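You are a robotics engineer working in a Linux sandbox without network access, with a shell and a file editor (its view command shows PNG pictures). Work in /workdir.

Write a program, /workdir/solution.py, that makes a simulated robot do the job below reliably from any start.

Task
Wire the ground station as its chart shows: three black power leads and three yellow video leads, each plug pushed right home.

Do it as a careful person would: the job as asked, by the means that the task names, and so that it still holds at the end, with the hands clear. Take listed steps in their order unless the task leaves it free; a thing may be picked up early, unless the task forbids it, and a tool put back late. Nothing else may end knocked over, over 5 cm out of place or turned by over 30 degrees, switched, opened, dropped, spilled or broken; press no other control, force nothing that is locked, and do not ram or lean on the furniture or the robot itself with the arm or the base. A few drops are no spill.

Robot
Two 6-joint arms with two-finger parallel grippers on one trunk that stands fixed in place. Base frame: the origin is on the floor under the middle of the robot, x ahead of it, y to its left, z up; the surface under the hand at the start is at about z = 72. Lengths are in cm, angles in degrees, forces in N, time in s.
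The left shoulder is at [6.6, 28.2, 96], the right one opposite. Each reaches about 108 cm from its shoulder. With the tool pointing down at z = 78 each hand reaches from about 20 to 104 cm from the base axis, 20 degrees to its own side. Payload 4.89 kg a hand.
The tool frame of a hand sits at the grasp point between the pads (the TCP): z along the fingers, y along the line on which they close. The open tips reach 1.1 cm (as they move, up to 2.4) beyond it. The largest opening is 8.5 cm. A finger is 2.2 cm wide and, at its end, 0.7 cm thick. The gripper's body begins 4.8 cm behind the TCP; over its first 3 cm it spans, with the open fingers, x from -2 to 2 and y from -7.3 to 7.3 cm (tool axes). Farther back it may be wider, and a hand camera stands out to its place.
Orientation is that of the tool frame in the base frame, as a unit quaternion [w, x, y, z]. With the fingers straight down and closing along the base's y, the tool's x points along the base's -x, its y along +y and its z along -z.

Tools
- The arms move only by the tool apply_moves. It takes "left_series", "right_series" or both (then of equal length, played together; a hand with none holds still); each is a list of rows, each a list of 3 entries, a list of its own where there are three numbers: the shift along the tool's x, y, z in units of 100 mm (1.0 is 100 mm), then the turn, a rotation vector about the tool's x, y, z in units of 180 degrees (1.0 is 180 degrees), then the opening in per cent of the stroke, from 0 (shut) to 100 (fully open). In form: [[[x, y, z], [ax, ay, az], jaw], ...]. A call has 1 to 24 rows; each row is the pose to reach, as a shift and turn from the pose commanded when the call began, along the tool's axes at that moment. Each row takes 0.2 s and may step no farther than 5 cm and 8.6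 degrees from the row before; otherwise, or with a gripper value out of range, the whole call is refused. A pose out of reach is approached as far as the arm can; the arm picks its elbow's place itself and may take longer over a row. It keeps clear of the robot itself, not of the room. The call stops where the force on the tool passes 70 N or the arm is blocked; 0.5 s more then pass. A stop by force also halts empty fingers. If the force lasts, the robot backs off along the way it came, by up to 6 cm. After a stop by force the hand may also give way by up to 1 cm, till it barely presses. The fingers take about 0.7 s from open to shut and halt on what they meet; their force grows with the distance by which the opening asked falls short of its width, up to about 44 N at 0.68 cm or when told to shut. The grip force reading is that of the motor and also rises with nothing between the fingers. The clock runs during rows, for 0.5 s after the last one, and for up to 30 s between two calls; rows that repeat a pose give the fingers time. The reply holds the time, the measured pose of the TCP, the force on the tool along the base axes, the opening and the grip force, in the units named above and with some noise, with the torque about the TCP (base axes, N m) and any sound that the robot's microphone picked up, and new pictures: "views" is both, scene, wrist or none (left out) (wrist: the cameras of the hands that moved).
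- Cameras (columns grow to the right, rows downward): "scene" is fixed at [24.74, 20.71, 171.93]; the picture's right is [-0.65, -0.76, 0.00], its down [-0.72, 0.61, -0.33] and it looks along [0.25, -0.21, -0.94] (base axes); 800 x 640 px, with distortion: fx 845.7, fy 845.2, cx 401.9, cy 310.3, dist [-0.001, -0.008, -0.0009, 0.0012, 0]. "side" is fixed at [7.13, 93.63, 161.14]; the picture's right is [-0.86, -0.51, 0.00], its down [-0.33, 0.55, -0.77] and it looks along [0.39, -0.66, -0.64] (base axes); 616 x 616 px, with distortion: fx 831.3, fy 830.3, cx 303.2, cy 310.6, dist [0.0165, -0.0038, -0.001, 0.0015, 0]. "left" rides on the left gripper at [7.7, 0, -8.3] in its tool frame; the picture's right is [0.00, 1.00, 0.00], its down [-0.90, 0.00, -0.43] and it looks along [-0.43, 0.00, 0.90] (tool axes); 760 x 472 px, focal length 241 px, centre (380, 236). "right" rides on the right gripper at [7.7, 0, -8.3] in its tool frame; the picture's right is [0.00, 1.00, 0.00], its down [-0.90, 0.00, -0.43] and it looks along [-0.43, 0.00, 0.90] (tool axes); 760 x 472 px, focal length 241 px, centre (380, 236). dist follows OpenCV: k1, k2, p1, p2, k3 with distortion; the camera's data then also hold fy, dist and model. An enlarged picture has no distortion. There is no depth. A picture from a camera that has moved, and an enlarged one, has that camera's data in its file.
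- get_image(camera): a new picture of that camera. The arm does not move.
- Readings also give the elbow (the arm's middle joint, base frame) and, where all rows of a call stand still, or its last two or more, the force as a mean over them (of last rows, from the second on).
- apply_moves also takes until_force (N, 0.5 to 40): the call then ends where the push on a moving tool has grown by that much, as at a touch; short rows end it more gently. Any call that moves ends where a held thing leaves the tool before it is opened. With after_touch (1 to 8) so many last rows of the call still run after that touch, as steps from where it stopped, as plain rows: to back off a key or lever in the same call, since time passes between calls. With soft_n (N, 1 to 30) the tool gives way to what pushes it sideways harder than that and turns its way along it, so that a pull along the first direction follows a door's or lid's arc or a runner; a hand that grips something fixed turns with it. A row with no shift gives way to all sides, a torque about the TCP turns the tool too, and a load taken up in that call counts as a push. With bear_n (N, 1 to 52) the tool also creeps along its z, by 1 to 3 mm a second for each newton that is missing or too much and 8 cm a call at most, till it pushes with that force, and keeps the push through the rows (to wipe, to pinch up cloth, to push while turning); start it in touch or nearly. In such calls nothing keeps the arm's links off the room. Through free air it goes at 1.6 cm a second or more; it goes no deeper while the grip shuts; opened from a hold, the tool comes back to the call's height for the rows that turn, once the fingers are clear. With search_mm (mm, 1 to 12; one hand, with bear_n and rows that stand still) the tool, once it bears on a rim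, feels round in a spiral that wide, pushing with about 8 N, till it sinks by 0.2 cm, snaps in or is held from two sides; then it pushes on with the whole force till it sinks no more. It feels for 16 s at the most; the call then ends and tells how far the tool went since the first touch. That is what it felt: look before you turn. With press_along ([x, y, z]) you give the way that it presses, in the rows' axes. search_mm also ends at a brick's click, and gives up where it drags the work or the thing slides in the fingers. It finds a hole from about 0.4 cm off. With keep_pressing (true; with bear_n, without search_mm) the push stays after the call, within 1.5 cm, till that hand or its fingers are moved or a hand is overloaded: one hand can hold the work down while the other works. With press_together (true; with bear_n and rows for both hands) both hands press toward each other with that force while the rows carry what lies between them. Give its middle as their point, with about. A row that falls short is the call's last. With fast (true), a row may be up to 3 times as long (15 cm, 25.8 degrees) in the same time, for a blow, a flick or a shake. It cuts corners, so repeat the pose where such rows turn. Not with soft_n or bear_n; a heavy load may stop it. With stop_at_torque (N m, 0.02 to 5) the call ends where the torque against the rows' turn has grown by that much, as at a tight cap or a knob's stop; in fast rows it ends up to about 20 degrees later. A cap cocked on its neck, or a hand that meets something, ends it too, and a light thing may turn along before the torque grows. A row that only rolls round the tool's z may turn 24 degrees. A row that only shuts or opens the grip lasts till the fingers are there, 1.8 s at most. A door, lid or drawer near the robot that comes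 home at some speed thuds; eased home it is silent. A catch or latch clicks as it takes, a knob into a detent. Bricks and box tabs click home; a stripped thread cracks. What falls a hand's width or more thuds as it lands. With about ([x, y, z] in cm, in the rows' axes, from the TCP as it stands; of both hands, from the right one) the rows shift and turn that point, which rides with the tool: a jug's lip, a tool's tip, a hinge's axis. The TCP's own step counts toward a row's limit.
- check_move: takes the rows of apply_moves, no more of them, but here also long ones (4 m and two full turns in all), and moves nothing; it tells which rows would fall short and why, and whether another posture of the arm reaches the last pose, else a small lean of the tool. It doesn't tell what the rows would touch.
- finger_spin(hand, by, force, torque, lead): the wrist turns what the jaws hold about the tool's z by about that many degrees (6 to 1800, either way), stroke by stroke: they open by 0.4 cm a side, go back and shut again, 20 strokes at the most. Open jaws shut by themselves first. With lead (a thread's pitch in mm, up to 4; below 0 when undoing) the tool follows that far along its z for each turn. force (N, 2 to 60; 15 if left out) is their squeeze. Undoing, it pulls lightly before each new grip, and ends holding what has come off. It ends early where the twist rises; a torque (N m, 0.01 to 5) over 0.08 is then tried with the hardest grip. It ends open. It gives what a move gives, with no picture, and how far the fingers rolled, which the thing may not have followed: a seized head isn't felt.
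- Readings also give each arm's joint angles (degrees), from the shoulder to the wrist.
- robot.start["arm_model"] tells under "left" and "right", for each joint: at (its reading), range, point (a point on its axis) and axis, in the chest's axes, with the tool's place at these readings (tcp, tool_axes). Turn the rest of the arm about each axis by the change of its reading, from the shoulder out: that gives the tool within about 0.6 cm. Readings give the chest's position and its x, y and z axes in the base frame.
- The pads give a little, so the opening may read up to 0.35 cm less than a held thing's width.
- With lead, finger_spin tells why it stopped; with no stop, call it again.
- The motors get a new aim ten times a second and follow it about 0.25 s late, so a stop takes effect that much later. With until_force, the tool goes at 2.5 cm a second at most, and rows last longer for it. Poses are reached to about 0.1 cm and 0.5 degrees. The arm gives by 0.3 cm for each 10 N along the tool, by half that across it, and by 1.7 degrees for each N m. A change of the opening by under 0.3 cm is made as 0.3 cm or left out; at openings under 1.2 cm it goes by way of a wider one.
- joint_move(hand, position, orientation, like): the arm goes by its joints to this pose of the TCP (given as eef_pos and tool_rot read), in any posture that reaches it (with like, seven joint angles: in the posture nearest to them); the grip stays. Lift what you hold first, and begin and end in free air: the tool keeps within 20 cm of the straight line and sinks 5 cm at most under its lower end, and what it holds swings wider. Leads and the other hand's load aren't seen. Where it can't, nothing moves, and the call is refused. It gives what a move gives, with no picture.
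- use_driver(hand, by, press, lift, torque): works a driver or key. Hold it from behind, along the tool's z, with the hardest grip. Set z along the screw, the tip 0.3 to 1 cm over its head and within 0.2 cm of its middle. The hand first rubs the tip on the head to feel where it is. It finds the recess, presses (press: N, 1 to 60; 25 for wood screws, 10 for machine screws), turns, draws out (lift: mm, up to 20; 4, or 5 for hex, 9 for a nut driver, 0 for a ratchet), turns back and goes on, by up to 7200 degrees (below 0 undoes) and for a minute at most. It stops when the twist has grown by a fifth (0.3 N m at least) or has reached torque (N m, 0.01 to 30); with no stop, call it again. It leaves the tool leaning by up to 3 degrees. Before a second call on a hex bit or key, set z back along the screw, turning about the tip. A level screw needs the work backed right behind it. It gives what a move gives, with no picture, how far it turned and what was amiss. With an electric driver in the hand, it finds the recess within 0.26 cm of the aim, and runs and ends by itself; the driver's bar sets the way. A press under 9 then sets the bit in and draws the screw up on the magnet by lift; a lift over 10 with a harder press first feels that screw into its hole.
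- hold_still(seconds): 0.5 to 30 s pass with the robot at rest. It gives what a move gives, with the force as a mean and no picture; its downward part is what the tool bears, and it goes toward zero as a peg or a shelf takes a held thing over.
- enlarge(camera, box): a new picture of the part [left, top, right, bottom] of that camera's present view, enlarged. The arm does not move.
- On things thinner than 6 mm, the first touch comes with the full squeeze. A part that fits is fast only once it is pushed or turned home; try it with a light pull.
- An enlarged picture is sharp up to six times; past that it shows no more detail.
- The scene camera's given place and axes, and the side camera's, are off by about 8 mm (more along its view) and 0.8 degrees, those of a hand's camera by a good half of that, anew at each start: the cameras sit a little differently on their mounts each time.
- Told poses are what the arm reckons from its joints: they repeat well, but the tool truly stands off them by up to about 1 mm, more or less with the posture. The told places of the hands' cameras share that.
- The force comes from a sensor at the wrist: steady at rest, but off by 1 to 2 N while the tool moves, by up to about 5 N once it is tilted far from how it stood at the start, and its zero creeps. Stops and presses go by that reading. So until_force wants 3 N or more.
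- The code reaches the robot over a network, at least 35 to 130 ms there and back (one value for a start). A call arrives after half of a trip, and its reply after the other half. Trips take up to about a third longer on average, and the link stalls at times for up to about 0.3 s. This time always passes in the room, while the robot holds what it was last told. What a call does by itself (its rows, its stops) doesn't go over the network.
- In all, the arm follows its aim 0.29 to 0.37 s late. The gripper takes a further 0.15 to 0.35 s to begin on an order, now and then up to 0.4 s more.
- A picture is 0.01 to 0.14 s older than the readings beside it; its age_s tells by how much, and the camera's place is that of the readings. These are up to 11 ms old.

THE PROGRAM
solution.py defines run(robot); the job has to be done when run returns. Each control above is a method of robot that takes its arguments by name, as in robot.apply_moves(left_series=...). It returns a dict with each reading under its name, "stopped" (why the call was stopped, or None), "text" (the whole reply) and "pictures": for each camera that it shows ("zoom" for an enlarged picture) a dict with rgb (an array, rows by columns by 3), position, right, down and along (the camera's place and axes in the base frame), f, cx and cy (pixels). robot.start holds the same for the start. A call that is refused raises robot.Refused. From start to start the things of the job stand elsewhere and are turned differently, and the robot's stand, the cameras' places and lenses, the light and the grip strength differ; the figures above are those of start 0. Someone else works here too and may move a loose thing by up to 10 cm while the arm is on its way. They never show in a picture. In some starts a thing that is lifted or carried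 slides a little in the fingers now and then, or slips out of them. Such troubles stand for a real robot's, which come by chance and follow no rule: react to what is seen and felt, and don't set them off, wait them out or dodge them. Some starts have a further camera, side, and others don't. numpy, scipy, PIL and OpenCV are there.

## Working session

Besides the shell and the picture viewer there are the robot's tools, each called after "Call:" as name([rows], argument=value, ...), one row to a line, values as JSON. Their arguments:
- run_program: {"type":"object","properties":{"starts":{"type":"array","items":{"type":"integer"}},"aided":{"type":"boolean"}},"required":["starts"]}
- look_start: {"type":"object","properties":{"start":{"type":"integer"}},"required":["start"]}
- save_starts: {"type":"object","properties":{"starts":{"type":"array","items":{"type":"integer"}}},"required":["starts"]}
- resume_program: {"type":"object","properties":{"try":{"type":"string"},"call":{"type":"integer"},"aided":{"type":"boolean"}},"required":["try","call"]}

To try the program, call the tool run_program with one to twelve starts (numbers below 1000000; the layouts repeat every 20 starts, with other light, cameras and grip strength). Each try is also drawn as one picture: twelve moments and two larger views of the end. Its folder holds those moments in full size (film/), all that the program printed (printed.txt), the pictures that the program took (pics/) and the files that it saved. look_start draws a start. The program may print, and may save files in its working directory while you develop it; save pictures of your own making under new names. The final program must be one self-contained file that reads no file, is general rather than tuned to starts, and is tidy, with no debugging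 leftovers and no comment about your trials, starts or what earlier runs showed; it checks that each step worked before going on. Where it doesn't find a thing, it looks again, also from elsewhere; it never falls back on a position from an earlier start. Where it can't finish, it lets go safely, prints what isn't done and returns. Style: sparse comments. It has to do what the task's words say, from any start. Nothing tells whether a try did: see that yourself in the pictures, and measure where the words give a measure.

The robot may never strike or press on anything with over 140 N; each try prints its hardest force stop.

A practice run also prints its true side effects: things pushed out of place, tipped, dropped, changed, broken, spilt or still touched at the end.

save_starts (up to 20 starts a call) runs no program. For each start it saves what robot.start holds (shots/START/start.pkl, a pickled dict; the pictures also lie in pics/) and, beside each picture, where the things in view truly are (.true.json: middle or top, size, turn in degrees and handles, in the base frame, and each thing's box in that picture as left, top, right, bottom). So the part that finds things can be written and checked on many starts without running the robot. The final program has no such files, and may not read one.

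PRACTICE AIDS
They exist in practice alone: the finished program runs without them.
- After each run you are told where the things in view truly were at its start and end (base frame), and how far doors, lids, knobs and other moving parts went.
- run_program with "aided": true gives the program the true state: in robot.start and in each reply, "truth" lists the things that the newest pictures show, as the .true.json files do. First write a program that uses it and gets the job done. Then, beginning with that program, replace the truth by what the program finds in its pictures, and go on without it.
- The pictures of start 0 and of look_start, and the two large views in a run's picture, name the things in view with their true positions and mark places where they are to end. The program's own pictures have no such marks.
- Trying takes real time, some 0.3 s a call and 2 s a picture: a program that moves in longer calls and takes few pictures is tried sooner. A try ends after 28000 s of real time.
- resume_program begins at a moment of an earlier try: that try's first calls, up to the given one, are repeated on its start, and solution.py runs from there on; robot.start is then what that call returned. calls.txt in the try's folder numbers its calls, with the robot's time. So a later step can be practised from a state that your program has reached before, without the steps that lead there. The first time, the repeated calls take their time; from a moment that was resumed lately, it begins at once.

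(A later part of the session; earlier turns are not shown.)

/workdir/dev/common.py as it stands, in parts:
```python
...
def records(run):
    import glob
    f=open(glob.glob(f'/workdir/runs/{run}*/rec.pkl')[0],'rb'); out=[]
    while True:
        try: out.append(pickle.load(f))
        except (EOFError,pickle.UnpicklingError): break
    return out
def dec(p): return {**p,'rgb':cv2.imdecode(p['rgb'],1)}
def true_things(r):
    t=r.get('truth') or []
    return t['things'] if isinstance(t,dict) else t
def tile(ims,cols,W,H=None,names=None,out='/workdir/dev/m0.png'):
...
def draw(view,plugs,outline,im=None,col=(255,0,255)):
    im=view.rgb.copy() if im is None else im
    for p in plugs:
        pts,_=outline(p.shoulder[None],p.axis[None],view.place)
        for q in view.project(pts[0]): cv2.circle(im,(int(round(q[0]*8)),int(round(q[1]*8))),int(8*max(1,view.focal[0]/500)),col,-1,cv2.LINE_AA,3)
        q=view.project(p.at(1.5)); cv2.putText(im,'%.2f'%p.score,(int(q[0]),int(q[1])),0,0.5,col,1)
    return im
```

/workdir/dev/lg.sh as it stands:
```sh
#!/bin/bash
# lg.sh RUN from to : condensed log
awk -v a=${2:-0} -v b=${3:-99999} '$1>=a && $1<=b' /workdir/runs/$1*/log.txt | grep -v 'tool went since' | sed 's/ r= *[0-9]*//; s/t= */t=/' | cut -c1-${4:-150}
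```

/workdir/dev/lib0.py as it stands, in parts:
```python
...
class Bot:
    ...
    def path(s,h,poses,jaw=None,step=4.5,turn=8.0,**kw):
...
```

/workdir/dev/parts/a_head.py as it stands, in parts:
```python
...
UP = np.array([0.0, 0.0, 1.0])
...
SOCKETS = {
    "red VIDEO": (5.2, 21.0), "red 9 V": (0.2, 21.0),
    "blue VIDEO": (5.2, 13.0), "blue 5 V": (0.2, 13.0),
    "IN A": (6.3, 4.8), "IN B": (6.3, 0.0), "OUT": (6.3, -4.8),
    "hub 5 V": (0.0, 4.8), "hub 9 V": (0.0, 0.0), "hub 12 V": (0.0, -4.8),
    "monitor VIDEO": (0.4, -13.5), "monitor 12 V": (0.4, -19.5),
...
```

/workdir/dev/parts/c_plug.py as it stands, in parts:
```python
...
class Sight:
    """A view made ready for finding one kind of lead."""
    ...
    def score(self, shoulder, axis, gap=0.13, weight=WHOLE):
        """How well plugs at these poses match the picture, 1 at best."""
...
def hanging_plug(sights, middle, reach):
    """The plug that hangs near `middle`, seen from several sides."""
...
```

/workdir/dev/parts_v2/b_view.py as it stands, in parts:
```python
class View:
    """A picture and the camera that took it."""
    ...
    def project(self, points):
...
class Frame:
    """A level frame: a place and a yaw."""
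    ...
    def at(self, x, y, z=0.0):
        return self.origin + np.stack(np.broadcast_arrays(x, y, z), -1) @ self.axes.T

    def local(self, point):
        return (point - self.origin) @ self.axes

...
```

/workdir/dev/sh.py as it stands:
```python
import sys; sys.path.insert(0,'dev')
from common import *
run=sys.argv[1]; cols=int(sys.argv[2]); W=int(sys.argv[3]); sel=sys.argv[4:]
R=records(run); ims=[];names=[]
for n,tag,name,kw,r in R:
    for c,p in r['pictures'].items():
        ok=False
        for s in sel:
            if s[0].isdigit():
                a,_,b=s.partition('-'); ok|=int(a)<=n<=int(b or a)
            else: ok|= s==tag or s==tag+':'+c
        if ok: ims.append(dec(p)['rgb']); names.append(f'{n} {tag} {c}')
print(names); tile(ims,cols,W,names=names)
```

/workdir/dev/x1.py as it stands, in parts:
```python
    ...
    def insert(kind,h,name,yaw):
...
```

View /workdir/dev/m0.png

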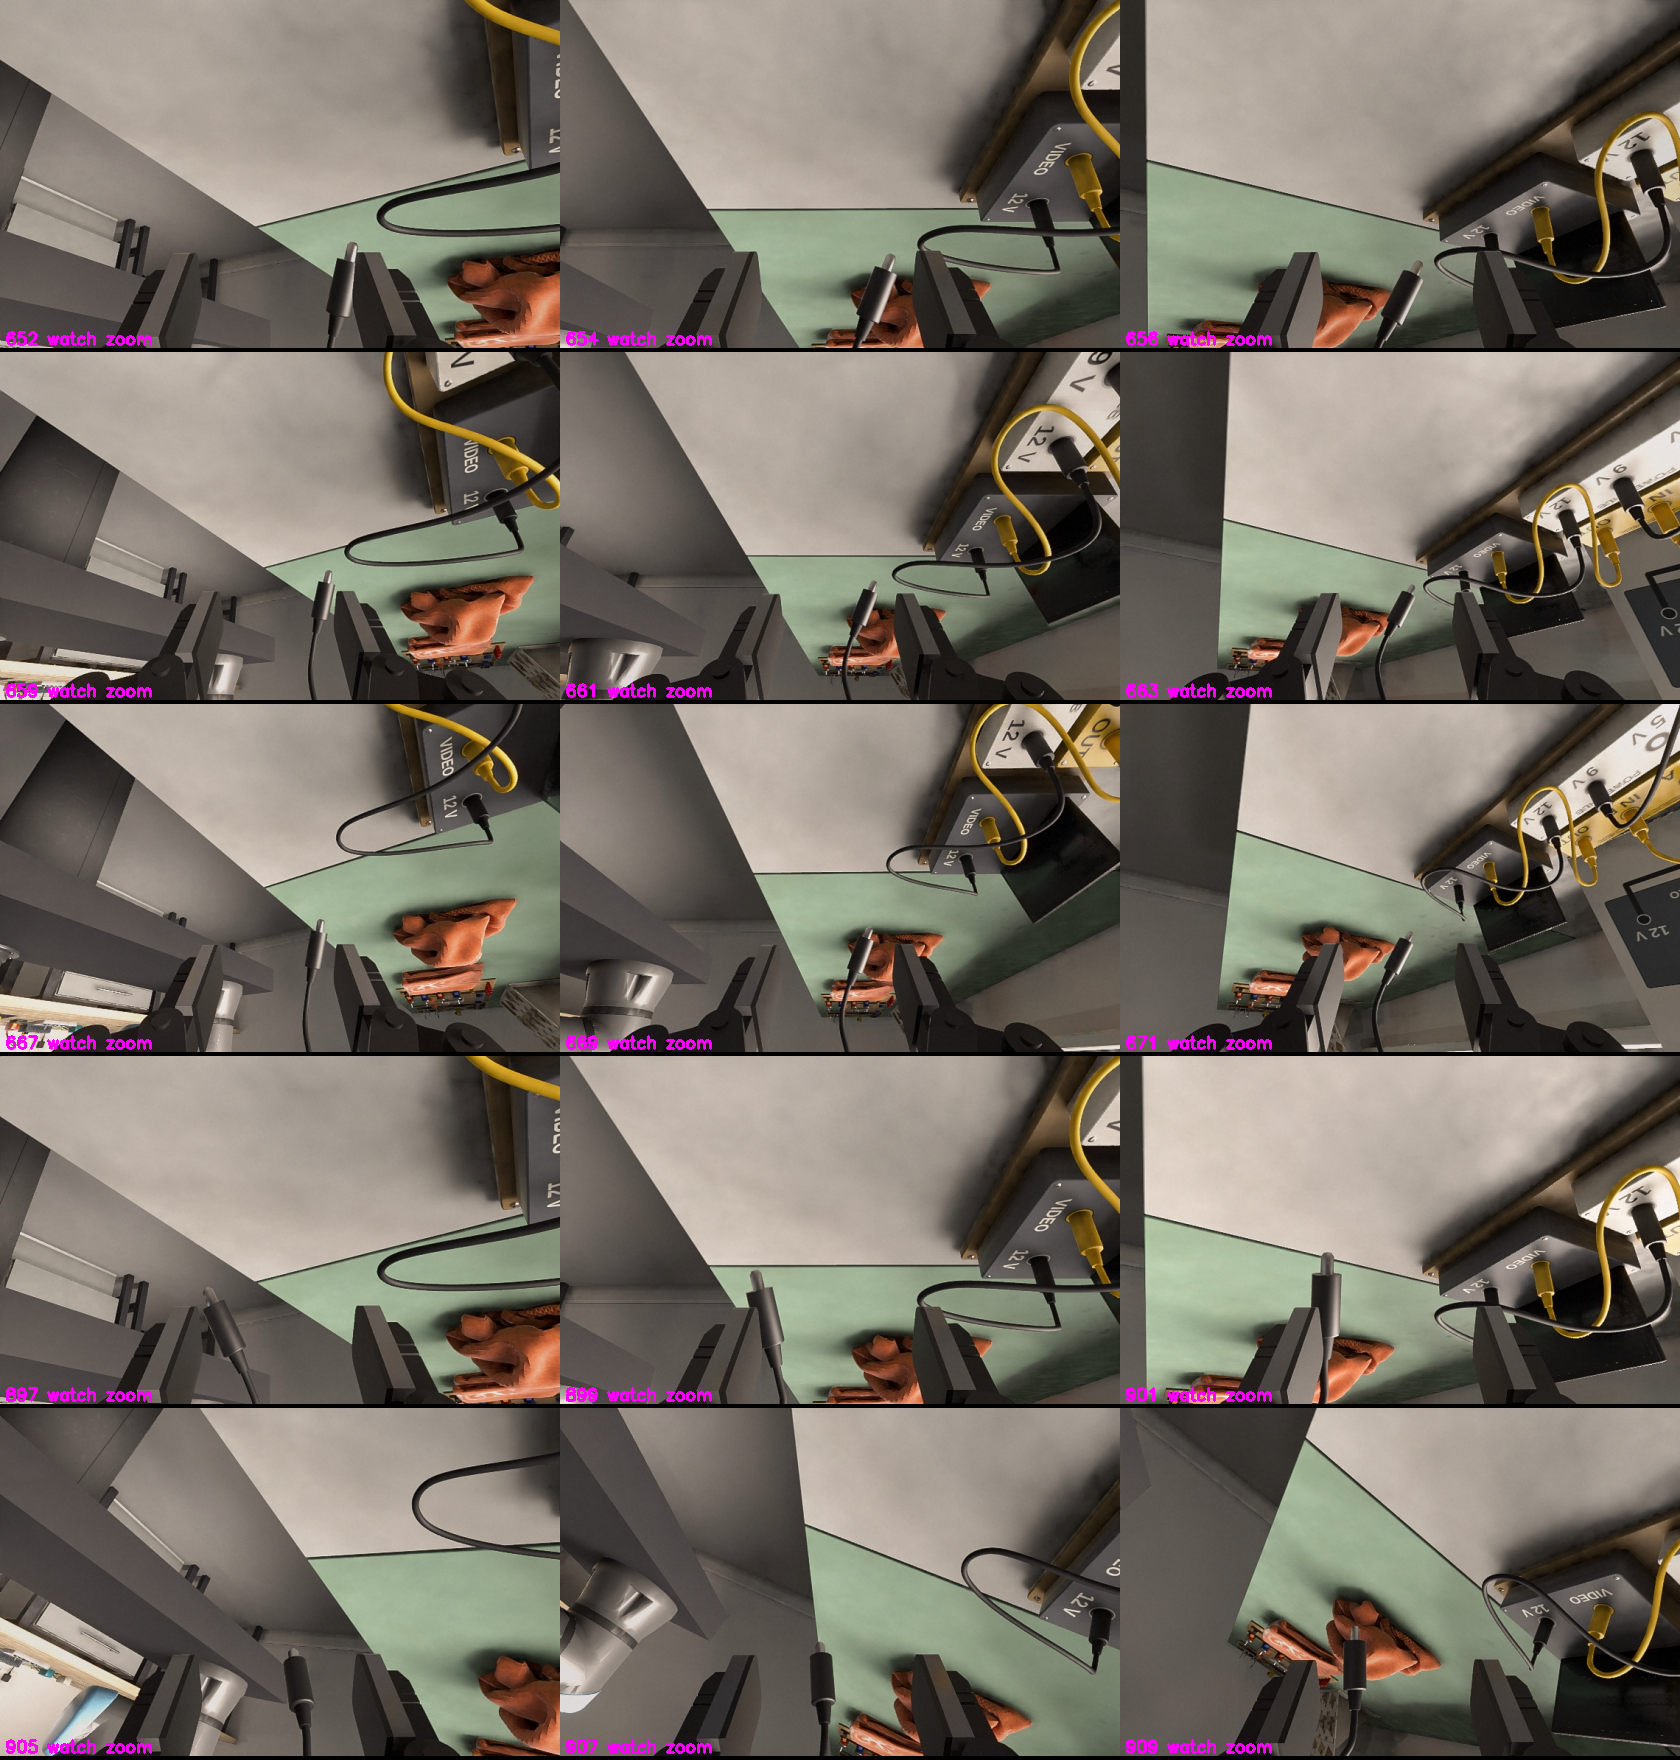

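```bash
cd /workdir && cat dev/eh.py; cat > dev/eh2.py <<'E'
import sys; sys.path.insert(0,'dev')
from common import *
exec(''.join(open('dev/parts/'+f).read() for f in('a_head.py','b_view.py','c_board.py','c_plug.py')))
run=sys.argv[1]; a,b=int(sys.argv[2]),int(sys.argv[3]); up=float(sys.argv[4])
R=records(run); cal=[r[3] for r in R if r[2]=='note:cal'][-1]; B=Frame(*cal['boards']['left'])
V=[];ims=[];names=[]
for n,tag,name,kw,r in R:
    if tag=='watch' and name=='enlarge': V=V[-2:]+[View(dec(r['pictures']['zoom']),cal['mount'][kw['camera']])]; last=r
    if name=='note:hanging' and a<=n<=b:
        S=[Sight(v,kw['kind']) for v in V]
        p=hanging_plug(S,kw['middle']+UP*up,kw['reach'])
        T=[np.array(t['centre']) for t in true_things(last) if 'plug' in t['name']]; t=min(T,key=lambda t:np.linalg.norm(t-kw['middle']))
        print(n,B.local(kw['middle']).round(1),B.local(t).round(1),(p.middle-t).round(2),p.axis.round(2),[round(s.score(p.shoulder,p.axis)[0],2) for s in S])
        if len(ims)<12:
          for s in S:
            u=s.view.project(t).astype(int); w=int(s.view.focal[0]/4); sl=np.s_[max(u[1]-w,0):u[1]+w,max(u[0]-w,0):u[0]+w]
            ims+=[draw(s.view,[p],outline)[sl],(s.fill*255)[sl]]; names+=[n,'fill']
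tile(ims,6,270,270,names=names)
E
python dev/eh2.py 023_start37 650 910 3
```

```text
import sys,time,os; sys.path.insert(0,'dev')
from common import *
exec(''.join(open('dev/parts/'+f).read() for f in('a_head.py','b_view.py','c_board.py','c_plug.py','d_arms.py')))
G=Plug([0.75,0,3.18],[.5,0,.866])
def slide(sight,plug,y):
    slides=np.arange(-1.0,1.5,0.05)
    points,normals=outline(plug.shoulder+slides[:,None]*plug.axis,np.tile(plug.axis,(len(slides),1)),sight.view.place)
    points,normals=points[:,PART==4],normals[:,PART==4]
    inner,outer=(sight.sample(sight.level,points+g*normals)[0] for g in(-0.1,0.1))
    con=np.maximum(sight.contrast(points,normals,0.1),0).mean(1)
    step=np.maximum(np.median(inner-outer,1),0)
    fill=sight.sample(sight.fill,(plug.shoulder+(slides[:,None]-[0.15,0.35,0.6])[...,None]*plug.axis))[0].mean(1)
    sc=sight.score(plug.shoulder+slides[:,None]*plug.axis,plug.axis,0.1,FRONT)
    if os.environ.get('V')=='1': sc=sc*(step/(step.max()+1e-6))**0.25*(1-0.3*np.minimum(np.abs(slides)/0.5,1))
    p=refine(Plug(plug.at(slides[np.argmax(sc)]),plug.axis),[sight],[plug.axis,y],[],FRONT,(0.12,0.08))
    return p,sc.max()
for run in sys.argv[1:]:
    R=records(run); cal=[r[3] for r in R if r[2]=='note:cal'][-1]; out=[]
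    for i,(n,tag,name,kw,r) in enumerate(R):
        if name=='apply_moves' or name=='hold_still': last=r
        if name=='enlarge' and tag in('seat','close_on','take'):
            h=kw['camera']
            if last[h+'_gripper_width']>2: continue
            v=View(dec(r['pictures']['zoom']),cal['mount'][h]); w,x,y,z=last[h+'_tool_rot']; pose=(np.array(last[h+'_eef_pos']),Rotation.from_quat([x,y,z,w]).as_matrix())
            plug=G.carried(pose)
            T=[t for t in true_things(r) if 'plug' in t['name'] and np.linalg.norm(t['centre']-plug.middle)<2]
            kind=T[0]['name'].split()[0] if T else 'video'
            tr=(T[0]['centre']-plug.at(-(BODY+RELIEF-PIN[kind])/2))@plug.axis if T else np.nan
            p,sc=slide(Sight(v,kind),plug,pose[1][:,1]); d=(p.shoulder-plug.shoulder)@plug.axis
            out.append((n,kind[0],round(d,2),round(tr,2),round(sc,2),round(p.score,2)))
    print(run,len(out),'err',np.nanpercentile([o[2]-o[3] for o in out],[0,10,50,90,100]).round(2),'score',np.percentile([o[4] for o in out],[0,10,50]).round(2),[' '.join('%.2f'%x if not isinstance(x,(str,int)) else str(x) for x in o) for o in out if abs(o[2]-o[3])>0.25 or o[4]<0.5 or abs(o[2])>0.3])
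656 [-15.1  -9.7   3.7] [-13.2 -12.7   9. ] [ 0.02 -0.01 -0.15] [ 0.38  0.2  -0.9 ] [np.float64(0.44), np.float64(0.42), np.float64(0.63)]
663 [-15.1  -9.7   3.7] [-13.2 -12.7   9. ] [ 0.02 -0.05 -0.15] [ 0.36  0.14 -0.92] [np.float64(0.43), np.float64(0.45), np.float64(0.56)]
671 [-15.1  -9.7   9.7] [-13.6 -12.4  14.7] [-0.07  0.6  -0.46] [ 0.25  0.38 -0.89] [np.float64(0.41), np.float64(0.5), np.float64(0.32)]
678 [-15.1  -9.7   9.7] [-13.6 -12.4  14.7] [-0.1   0.53 -0.46] [ 0.27  0.27 -0.93] [np.float64(0.36), np.float64(0.51), np.float64(0.35)]
685 [-15.1  -9.7   9.7] [-13.6 -12.4  14.7] [-0.17  1.04 -0.1 ] [ 0.2   0.62 -0.76] [np.float64(0.45), np.float64(0.5), np.float64(0.37)]
714 [-15.1  -9.7   3.7] [-17.8  -9.7   8.5] [-0.3   0.5   0.14] [ 0.6   0.2  -0.78] [np.float64(0.35), np.float64(0.39), np.float64(0.47)]
721 [-15.1  -9.7   3.7] [-17.8  -9.7   8.5] [-0.22  0.61  0.07] [ 0.21  0.12 -0.97] [np.float64(0.33), np.float64(0.39), np.float64(0.47)]
729 [-15.1  -9.7   9.7] [-18.  -10.   14.3] [-0.22  0.61  0.05] [ 0.42 -0.34 -0.84] [np.float64(0.27), np.float64(0.45), np.float64(0.51)]
736 [-15.1  -9.7   9.7] [-18.  -10.   14.3] [-0.21  0.54  0.14] [ 0.58  0.1  -0.81] [np.float64(0.33), np.float64(0.48), np.float64(0.49)]
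743 [-15.1  -9.7   9.7] [-18.  -10.   14.3] [-0.19  0.48  0.13] [ 0.6   0.16 -0.78] [np.float64(0.32), np.float64(0.44), np.float64(0.46)]
775 [-15.1  -9.7   3.7] [-17.8  -9.9   7.7] [-0.28 -0.55  0.2 ] [ 0.52 -0.53 -0.67] [np.float64(0.51), np.float64(0.39), np.float64(0.36)]
782 [-15.1  -9.7   3.7] [-17.8  -9.9   7.7] [8.83 0.27 3.64] [-0.17  0.38 -0.91] [np.float64(0.29), np.float64(0.46), np.float64(0.51)]
790 [-15.1  -9.7   9.7] [-17.7 -10.1  13.5] [6.96 1.07 3.79] [ 0.08  0.19 -0.98] [np.float64(0.52), np.float64(0.46), np.float64(0.22)]
797 [-15.1  -9.7   9.7] [-17.7 -10.1  13.5] [6.94 0.71 3.85] [ 0.07  0.16 -0.98] [np.float64(0.52), np.float64(0.43), np.float64(0.22)]
804 [-15.1  -9.7   9.7] [-17.7 -10.1  13.5] [7.   0.72 3.77] [ 0.08  0.17 -0.98] [np.float64(0.52), np.float64(0.42), np.float64(0.2)]
839 [-15.1  -9.7   3.7] [-19.   -8.9   8.2] [-0.25 -0.37  0.14] [ 0.08 -0.12 -0.99] [np.float64(0.36), np.float64(0.34), np.float64(0.46)]
846 [-15.1  -9.7   3.7] [-19.   -8.9   8.2] [ 0.57 -4.96  2.32] [ 0.69 -0.33 -0.64] [np.float64(0.3), np.float64(0.42), np.float64(0.45)]
854 [-15.1  -9.7   9.7] [-18.9  -9.1  14.2] [ 8.19 -0.42  3.2 ] [ 0.08  0.22 -0.97] [np.float64(0.52), np.float64(0.47), np.float64(0.21)]
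861 [-15.1  -9.7   9.7] [-18.9  -9.1  14.2] [7.95 0.71 2.89] [ 0.31 -0.54 -0.78] [np.float64(0.52), np.float64(0.37), np.float64(0.28)]
868 [-15.1  -9.7   9.7] [-18.9  -9.1  14.2] [ 9.94 -0.45  3.26] [-0.24  0.36 -0.9 ] [np.float64(0.22), np.float64(0.49), np.float64(0.48)]
901 [-15.1  -9.7   3.7] [-18.5 -10.    8.1] [ 0.17  0.1  -0.03] [-0.26  0.4  -0.88] [np.float64(0.63), np.float64(0.52), np.float64(0.35)]
909 [-16.3 -10.2  12. ] [-15.2 -13.   16.1] [ 0.03  0.06 -0.16] [-0.51 -0.12 -0.85] [np.float64(0.86), np.float64(0.91), np.float64(0.79)]
```

View /workdir/dev/m0.png

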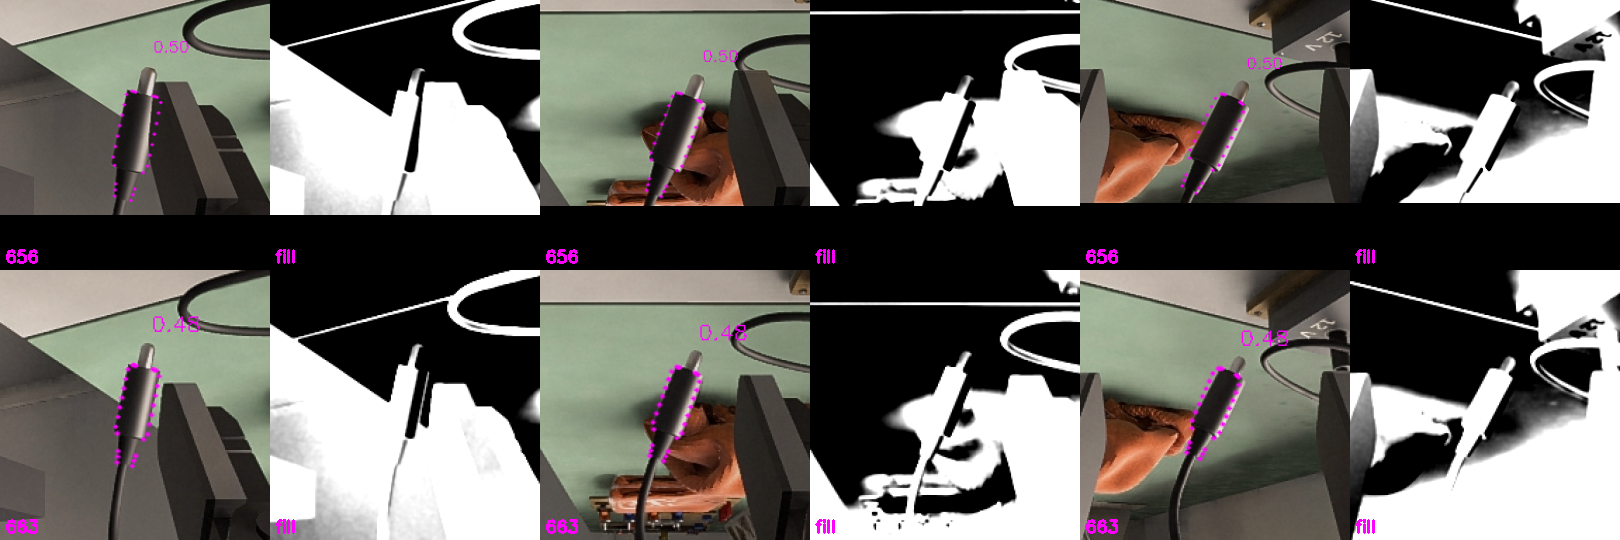

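```bash
cd /workdir && dev/lg.sh 023_start30 40 140 130 | grep -v 'stopped in row [12] '; python dev/fo.py 023_start30 left 90 116; python dev/sh.py 023_start30 3 560 55-125; python dev/tr.py 023_start30 90 125
```

```text
  51 t=116 hanging right [-14.94 1.05 2.46] [0.04 0.13 -0.99] (0.99, 0.99, 0.98)
  53 t=118 close slant 28.49 toward -7.51 [0.96] [-0.03 0.01 -0.01] 0.96
  56 t=121 grasp right [0.01 0.10 0.03] 0.97 1.23
  67 t=141 hanging left [-16.13 -0.10 3.24] [-0.22 0.09 -0.97] (0.98, 0.88, 0.91)
  69 t=143 close slant 44.00 toward 11.06 [0.91] [0.02 0.02 -0.02] 0.87
  72 t=145 grasp left [-0.05 -0.02 -0.05] 0.86 1.23
  78 t=159 grasp right [0.05 -0.00 0.09] 0.97 1.23
  78 t=159 socket IN A [-0.02 -0.01 0.00]
  82 t=169    [seat] heard: snap
  83 t=170 pushed [0.11 0.04 -0.14] True
  86 t=172 gap IN A 0.02
  93 t=195 grasp left [-0.03 -0.09 -0.04] 0.79 1.23
  93 t=195 socket blue VIDEO [0.08 -0.02 0.00]
  99 t=207 search 0.25
 102 t=215 pushed [0.53 -0.03 0.26] False
 105 t=218 grasp left [-0.60 -0.05 -0.62] 0.56 1.23
 105 t=218 socket blue VIDEO [0.01 0.01 0.00]
 106 t=219    [seat] stopped in row 4 (left hand): the force on the tool changed by as much as was asked; the commanded pose now l
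 111 t=225 pushed [0.08 -0.07 0.63] False
 114 t=227 grasp left [-0.62 -0.11 -0.64] 0.57 1.23
 114 t=227 socket blue VIDEO [-0.00 -0.03 0.00]
 115 t=231    [seat] stopped in row 12 (left hand): the force on the tool changed by as much as was asked; the commanded pose now 
 120 t=236 pushed [0.04 0.10 0.58] False
 123 t=239 grasp left [-0.62 -0.07 -0.65] 0.55 1.23
 123 t=239 socket blue VIDEO [0.03 0.02 0.00]
 124 t=240    [seat] stopped in row 4 (left hand): the force on the tool changed by as much as was asked; the commanded pose now l
 129 t=246 pushed [-0.02 -0.10 0.54] False
 130 t=247 TROUBLE advance the plug did not go into blue VIDEO
 138 t=270    [draw_out] heard: pop
90 park apply_moves {'right_series': 16} [ 9.97 24.87 15.95] [ 0.4 -0.3  0.6] 1.23 None
91 seat apply_moves {'left_series': 19} [ 2.97 13.3  10.73] [ 1.2 -0.4  1.3] 1.23 None
92 seat apply_moves {'left_series': 4} [ 3.94 13.3   5.41] [0.6 0.  1.7] 1.23 None
94 seat apply_moves {'left_series': 22, 'until_force': 5} [ 4.38 13.29  4.5 ] [ 0.6 -1.1  1.1] 1.23 None
95 seat apply_moves {'left_series': 1} [ 4.03 13.27  4.52] [ 1.  -0.7  1.5] 1.23 None
96 seat apply_moves {'left_series': 2, 'until_force': 7} [ 4.03 13.28  4.49] [ 1.1 -0.8  2.1] 1.23 stopped in row 2 (
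97 seat apply_moves {'left_series': 2, 'until_force': 7} [ 4.02 13.28  4.49] [ 1.2 -0.5  2. ] 1.23 stopped in row 2 (
98 seat apply_moves {'left_series': 2, 'until_force': 7} [ 4.   13.28  4.48] [ 1.2 -0.7  2. ] 1.23 stopped in row 2 (
99 seat apply_moves {'left_series': 2, 'until_force': 7} [ 3.98 13.27  4.47] [ 0.  -0.6  2.3] 1.23 stopped in row 2 (
100 seat apply_moves {'left_series': 6, 'bear_n': 36, 'search_mm': 5} [ 4.03 13.37  2.94] [-0.6 -0.2  5.2] 1.23 stopped in row 6 (
101 seat apply_moves {'left_series': 6, 'bear_n': 36} [ 3.97 13.35  2.86] [-3.8  2.4 35.3] 1.23 None
102 seat apply_moves {'left_series': 1} [ 4.01 13.35  2.87] [-2.   1.7 22.3] 1.23 None
103 seat apply_moves {'left_series': 5} [ 4.04 13.38  5.61] [-3.2  1.5 -1.1] 1.23 None
104 seat apply_moves {'left_series': 3} [ 4.1  13.21  5.47] [-0.9 -1.   3.2] 1.23 None
106 seat apply_moves {'left_series': 22, 'until_force': 5} [ 4.05 13.59  4.67] [-2.3  0.   1.5] 1.23 stopped in row 4 (
107 seat apply_moves {'left_series': 1} [ 4.03 13.65  4.76] [-3.5 -0.7  0.2] 1.23 None
108 seat apply_moves {'left_series': 1} [ 4.08 13.35  4.57] [-4.1  0.3  1.7] 1.23 None
109 seat apply_moves {'left_series': 2, 'until_force': 7} [ 4.03 13.26  3.84] [-5.8 -0.4  3.7] 1.23 None
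110 seat apply_moves {'left_series': 6, 'bear_n': 36} [ 4.02 13.25  3.51] [-7.   0.5 35.9] 1.23 None
111 seat apply_moves {'left_series': 1} [ 4.04 13.23  3.52] [-8.6  1.1 23.9] 1.23 None
112 seat apply_moves {'left_series': 4} [ 4.15 13.18  5.48] [-4.1 -1.   1.5] 1.23 None
113 seat apply_moves {'left_series': 1} [ 4.12 13.37  5.5 ] [-2.2 -1.9  2.9] 1.23 None
115 seat apply_moves {'left_series': 22, 'until_force': 5} [ 4.35 12.55  4.28] [-2.  -1.4  1.4] 1.23 stopped in row 12 
116 seat apply_moves {'left_series': 1} [ 4.4  12.48  4.43] [-2.4 -2.5  0. ] 1.23 None
['56 close_on zoom', '63 watch zoom', '65 watch zoom', '67 watch zoom', '69 close_on zoom', '72 close_on zoom', '78 seat zoom', '86 measure zoom', '93 seat zoom', '105 seat zoom', '114 seat zoom', '123 seat zoom']
93 seat [('v', [5.7, 13.0, 3.4], 1)]
105 seat [('v', [5.7, 12.9, 4.2], 22)]
114 seat [('v', [5.7, 13.0, 4.3], 23)]
123 seat [('v', [5.6, 12.9, 4.1], 24)]
```

View /workdir/dev/m0.png

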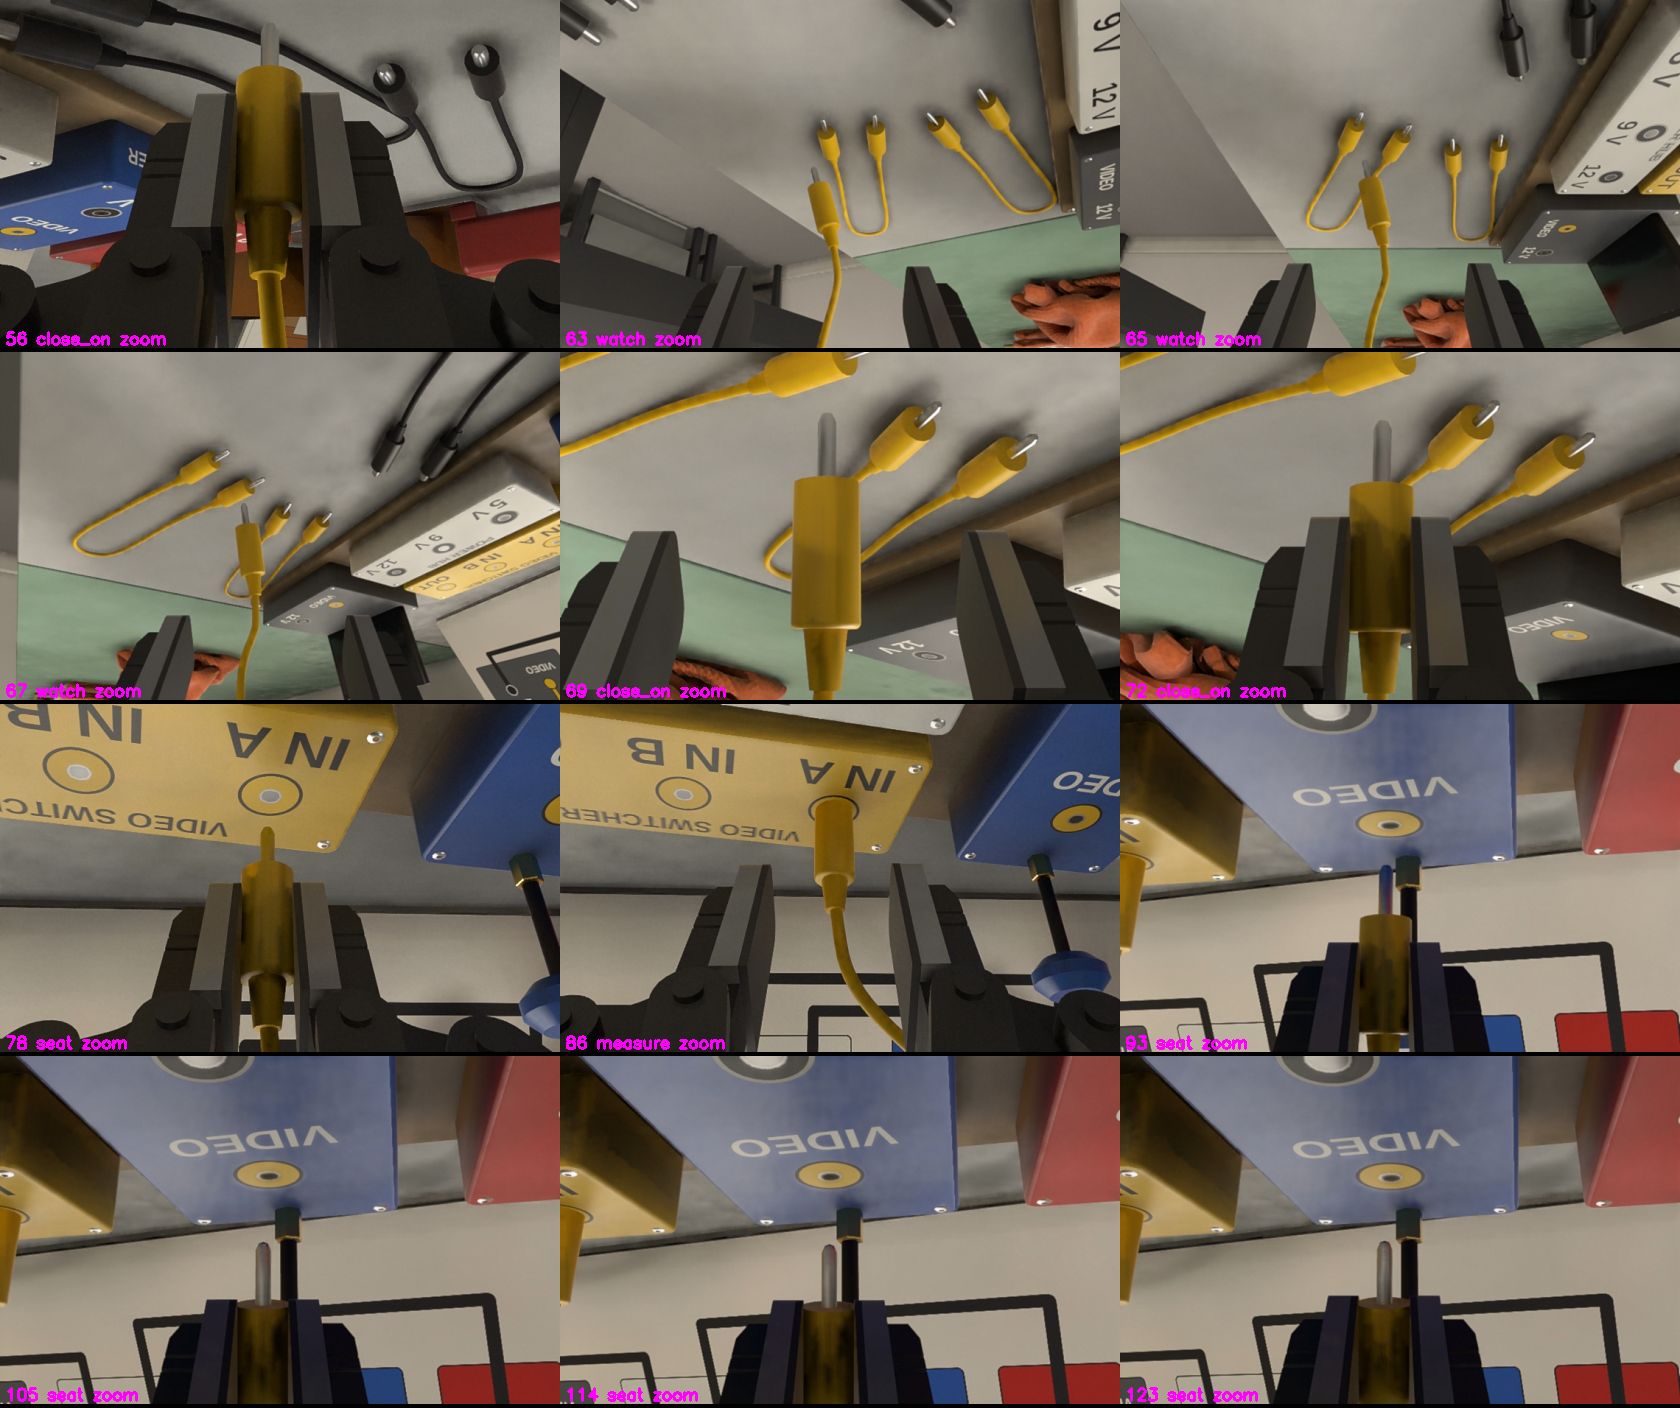

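```bash
cd /workdir && cat > dev/ih.py <<'E'
import sys,glob; sys.path.insert(0,'dev')
from common import *
exec(''.join(open('dev/parts/'+f).read() for f in('a_head.py','b_view.py')))
rows=[]
for d in sorted(sum([glob.glob('runs/'+p+'*') for p in sys.argv[1:]],[])):
    run=d[5:]; R=records(run); cal=[r[3] for r in R if r[2]=='note:cal'][-1]; took={}; hang=None
    for n,tag,name,kw,r in R:
        if name=='note:hanging': hang=kw
        if name in('apply_moves','hold_still'): last=r
        if name=='enlarge' and tag in('close_on','seat'):
            h=kw['camera']
            w,x,y,z=last[h+'_tool_rot']; P=np.array(last[h+'_eef_pos']); A=Rotation.from_quat([x,y,z,w]).as_matrix()
            T=[t for t in true_things(r) if 'plug' in t['name'] and np.linalg.norm(t['centre']-(P+A@[0,0,2]))<1.5]
            if not T: continue
            c=A.T@(T[0]['centre']-P)
            if tag=='close_on':
                if last[h+'_gripper_width']>2: took[h]=[c]
                elif h in took: took[h].append(c)
            elif h in took and len(took[h])==2 and last[h+'_gripper_width']<2:
                ax=A.T@-UP; s=np.degrees(np.arctan2(ax[0],ax[2])); B=Frame(*cal['boards'][h])
                nm=min(SOCKETS,key=lambda k:np.linalg.norm(B.at(*SOCKETS[k])-T[0]['centre']))
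                e=B.local(np.array(T[0]['centre']))[:2]-SOCKETS[nm]
                nrm=np.array([-ax[2],0,ax[0]])
                rows.append((run,n,h,s,e[0],e[1],T[0]['tilt'],(took[h][1]-took[h][0])@nrm,(c-took[h][1])@nrm,(took[h][0]-[0,0,1.88])@nrm)); del took[h]
import pickle; pickle.dump(rows,open('dev/ih.pkl','wb'))
a=np.array([r[3:] for r in rows],float); print(len(a))
for lo,hi in((0,25),(25,33),(33,38),(38,43),(43,50)):
    b=a[(a[:,0]>=lo)&(a[:,0]<hi)]
    if len(b): print(lo,hi,len(b),'mean',b.mean(0).round(2),'sd',b.std(0).round(2))
for r in sorted(rows,key=lambda r:-abs(r[4]))[:10]: print(r[:3],np.round(r[3:],2))
E
python dev/ih.py 020 023
```

```text
246
0 25 6 mean [ 1.855e+01 -1.000e-02 -2.000e-02  1.170e+00  3.000e-02  1.000e-02
 -1.000e-02] sd [4.05 0.08 0.09 1.77 0.05 0.03 0.1 ]
25 33 26 mean [ 3.069e+01  2.000e-02  1.000e-02  6.200e-01 -0.000e+00  0.000e+00
  1.000e-02] sd [1.68 0.08 0.1  0.49 0.07 0.03 0.09]
33 38 87 mean [ 3.469e+01  0.000e+00  1.000e-02  7.400e-01 -0.000e+00  1.000e-02
 -1.000e-02] sd [1.03 0.08 0.11 0.84 0.07 0.05 0.08]
38 43 50 mean [ 4.155e+01  0.000e+00 -1.000e-02  6.400e-01  2.000e-02  2.000e-02
 -3.000e-02] sd [1.2  0.09 0.11 0.66 0.08 0.05 0.1 ]
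43 50 77 mean [ 4.38e+01  1.00e-02 -3.00e-02  8.80e-01  1.00e-02  1.00e-02 -1.00e-02] sd [0.35 0.11 0.1  1.03 0.09 0.05 0.09]
('023_start30', 93, 'left') [ 4.383e+01  4.600e-01 -2.000e-02  1.000e+00  3.400e-01 -3.000e-02
  1.400e-01]
('020_start26', 227, 'left') [ 4.244e+01 -2.400e-01  1.000e-02  0.000e+00 -8.000e-02 -7.000e-02
 -6.000e-02]
('020_start19', 236, 'left') [44.2  -0.23 -0.23  6.    0.07 -0.07 -0.06]
('020_start5', 79, 'right') [ 3.166e+01  1.900e-01  8.000e-02  1.000e+00  3.000e-02 -1.000e-02
  1.500e-01]
('023_start31', 425, 'left') [ 3.482e+01  1.900e-01  0.000e+00  0.000e+00  1.400e-01 -1.000e-02
  2.000e-02]
('020_start39', 615, 'left') [35.49  0.18 -0.14  1.    0.07  0.04 -0.  ]
('020_start39', 95, 'left') [ 4.405e+01  1.800e-01 -4.000e-02  1.000e+00  4.000e-02  7.000e-02
  7.000e-02]
('023_start59', 93, 'left') [ 4.272e+01  1.700e-01 -1.100e-01  1.000e+00  9.000e-02 -3.000e-02
  1.100e-01]
('023_start37', 92, 'left') [43.53 -0.17 -0.14  1.   -0.06 -0.09  0.07]
('023_start33', 473, 'left') [ 3.322e+01  1.700e-01 -5.000e-02  1.000e+00 -2.000e-02  1.000e-02
  1.000e-01]
```

```bash
cd /workdir && for d in runs/023*; do grep -A1 'LEAD power blue' $d/log.txt | head -2 | tail -1 | sed 's/.*table//'; done; for d in runs/023*; do grep -A4 'LEAD power hub 12' $d/log.txt | grep table | head -2 | sed 's/.*table//' | tr '\n' ' '; echo; done
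```

```text
 ((1.00, 0.91, [-24.28 16.71]), (1.00, 0.86, [-16.94 2.41]), (1.00, 0.85, [-13.70 3.01]), (0.81, 0.77, [-21.19 16.13]))
 ((0.67, 0.67, [-8.81 2.61]))
 ((1.00, 0.84, [-25.39 5.33]), (1.00, 0.80, [-22.01 5.30]), (0.90, 0.76, [-17.77 4.58]), (0.82, 0.73, [-14.47 3.93]))
 ((1.00, 0.88, [-8.42 3.38]), (1.00, 0.88, [-16.12 15.50]), (1.00, 0.88, [-24.02 11.57]), (1.00, 0.88, [-20.66 11.85]))
 ((0.91, 0.78, [-21.58 11.54]), (-0.27, 0.52, [-19.22 4.75]))
 ((1.00, 0.92, [-24.38 11.40]), (1.00, 0.85, [-20.03 4.68]), (1.00, 0.82, [-16.73 5.45]), (1.00, 0.80, [-10.50 13.62]))
 ((1.00, 0.93, [-21.63 3.08]), (1.00, 0.92, [-18.47 4.27]), (1.00, 0.87, [-9.52 2.13]), (0.96, 0.89, [-19.24 14.99]))
 ((1.00, 0.87, [-11.82 2.98]), (1.00, 0.85, [-14.93 1.66]), (1.00, 0.84, [-12.21 14.43]), (0.93, 0.87, [-15.48 15.34]))
 ((1.00, 0.89, [-23.58 15.79]), (1.00, 0.86, [-20.27 16.49]), (1.00, 0.81, [-16.11 15.41]), (0.93, 0.77, [-12.92 16.54]))
 ((1.00, 0.86, [-17.40 11.60]), (1.00, 0.84, [-21.71 5.60]), (1.00, 0.83, [-13.57 2.13]), (1.00, 0.83, [-10.41 3.30]))
 ((1.00, 0.89, [-24.27 16.76]), (0.96, 0.79, [-16.97 2.40]), (0.81, 0.72, [-13.66 3.06]), (0.32, 0.57, [-21.17 16.16]))
 ((1.00, 0.91, [-21.72 5.62]), (1.00, 0.91, [-17.40 11.64]), (1.00, 0.90, [-24.99 4.74]), (1.00, 0.89, [-10.42 3.32]))
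 ((0.86, 0.74, [-8.84 6.77]), (-0.57, 0.57, [-4.65 12.62]), (-0.81, 0.48, [-4.92 7.45]))  ((1.00, 0.84, [-8.85 6.71]), (-0.43, 0.64, [-5.64 5.65]), (-0.58, 0.57, [-4.50 8.61])) 
 ((0.34, 0.53, [-18.07 3.25]), (0.15, 0.46, [-14.92 2.62]))  ((0.97, 0.79, [-18.07 3.17]), (0.65, 0.66, [-14.90 2.53])) 
 ((0.57, 0.63, [-7.96 4.37]), (-0.54, 0.68, [-4.57 4.39]))  ((0.55, 0.62, [-7.91 4.50]), (-1.10, 0.60, [-4.56 4.53])) 
 ((1.00, 0.86, [-16.15 15.46]), (1.00, 0.86, [-12.83 14.91]))  ((1.00, 0.82, [-16.13 15.49]), (1.00, 0.81, [-12.81 14.94])) 
 ((0.12, 0.52, [-18.93 0.84]))  ((0.18, 0.59, [-18.99 0.98])) 
 ((0.40, 0.59, [-7.66 11.83]), (0.33, 0.53, [-10.71 13.32]))  ((0.59, 0.64, [-10.51 13.68]), (0.33, 0.53, [-7.65 11.89])) 
 ((1.00, 0.87, [-9.55 2.14]), (0.25, 0.50, [-8.76 9.89]), (0.18, 0.79, [-6.39 3.29]))  ((1.00, 0.86, [-9.51 2.10]), (0.06, 0.76, [-6.36 3.26])) 
 ((0.35, 0.61, [-23.07 6.10]), (0.30, 0.53, [-24.30 5.30]))  ((-0.12, 0.46, [-23.46 6.16])) 
 ((0.20, 0.49, [-7.52 7.40]), (0.19, 0.48, [-10.10 11.68]), (-0.79, 0.53, [-4.88 15.62]))  ((0.28, 0.51, [-7.52 7.35]), (-0.32, 0.68, [-4.78 -2.65])) 
 ((1.00, 0.84, [-21.73 5.60]), (1.00, 0.80, [-25.00 4.71]))  ((1.00, 0.84, [-21.72 5.55]), (0.98, 0.79, [-24.99 4.66])) 
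 ((-1.29, 0.47, [-4.63 8.42]))  ((0.45, 0.58, [-8.89 6.66]), (-0.73, 0.52, [-5.64 5.76])) 
 ((1.00, 0.88, [-13.61 2.15]), (1.00, 0.88, [-10.44 3.32]))  ((1.00, 0.91, [-13.61 2.08]), (1.00, 0.87, [-10.45 3.25])) 
```

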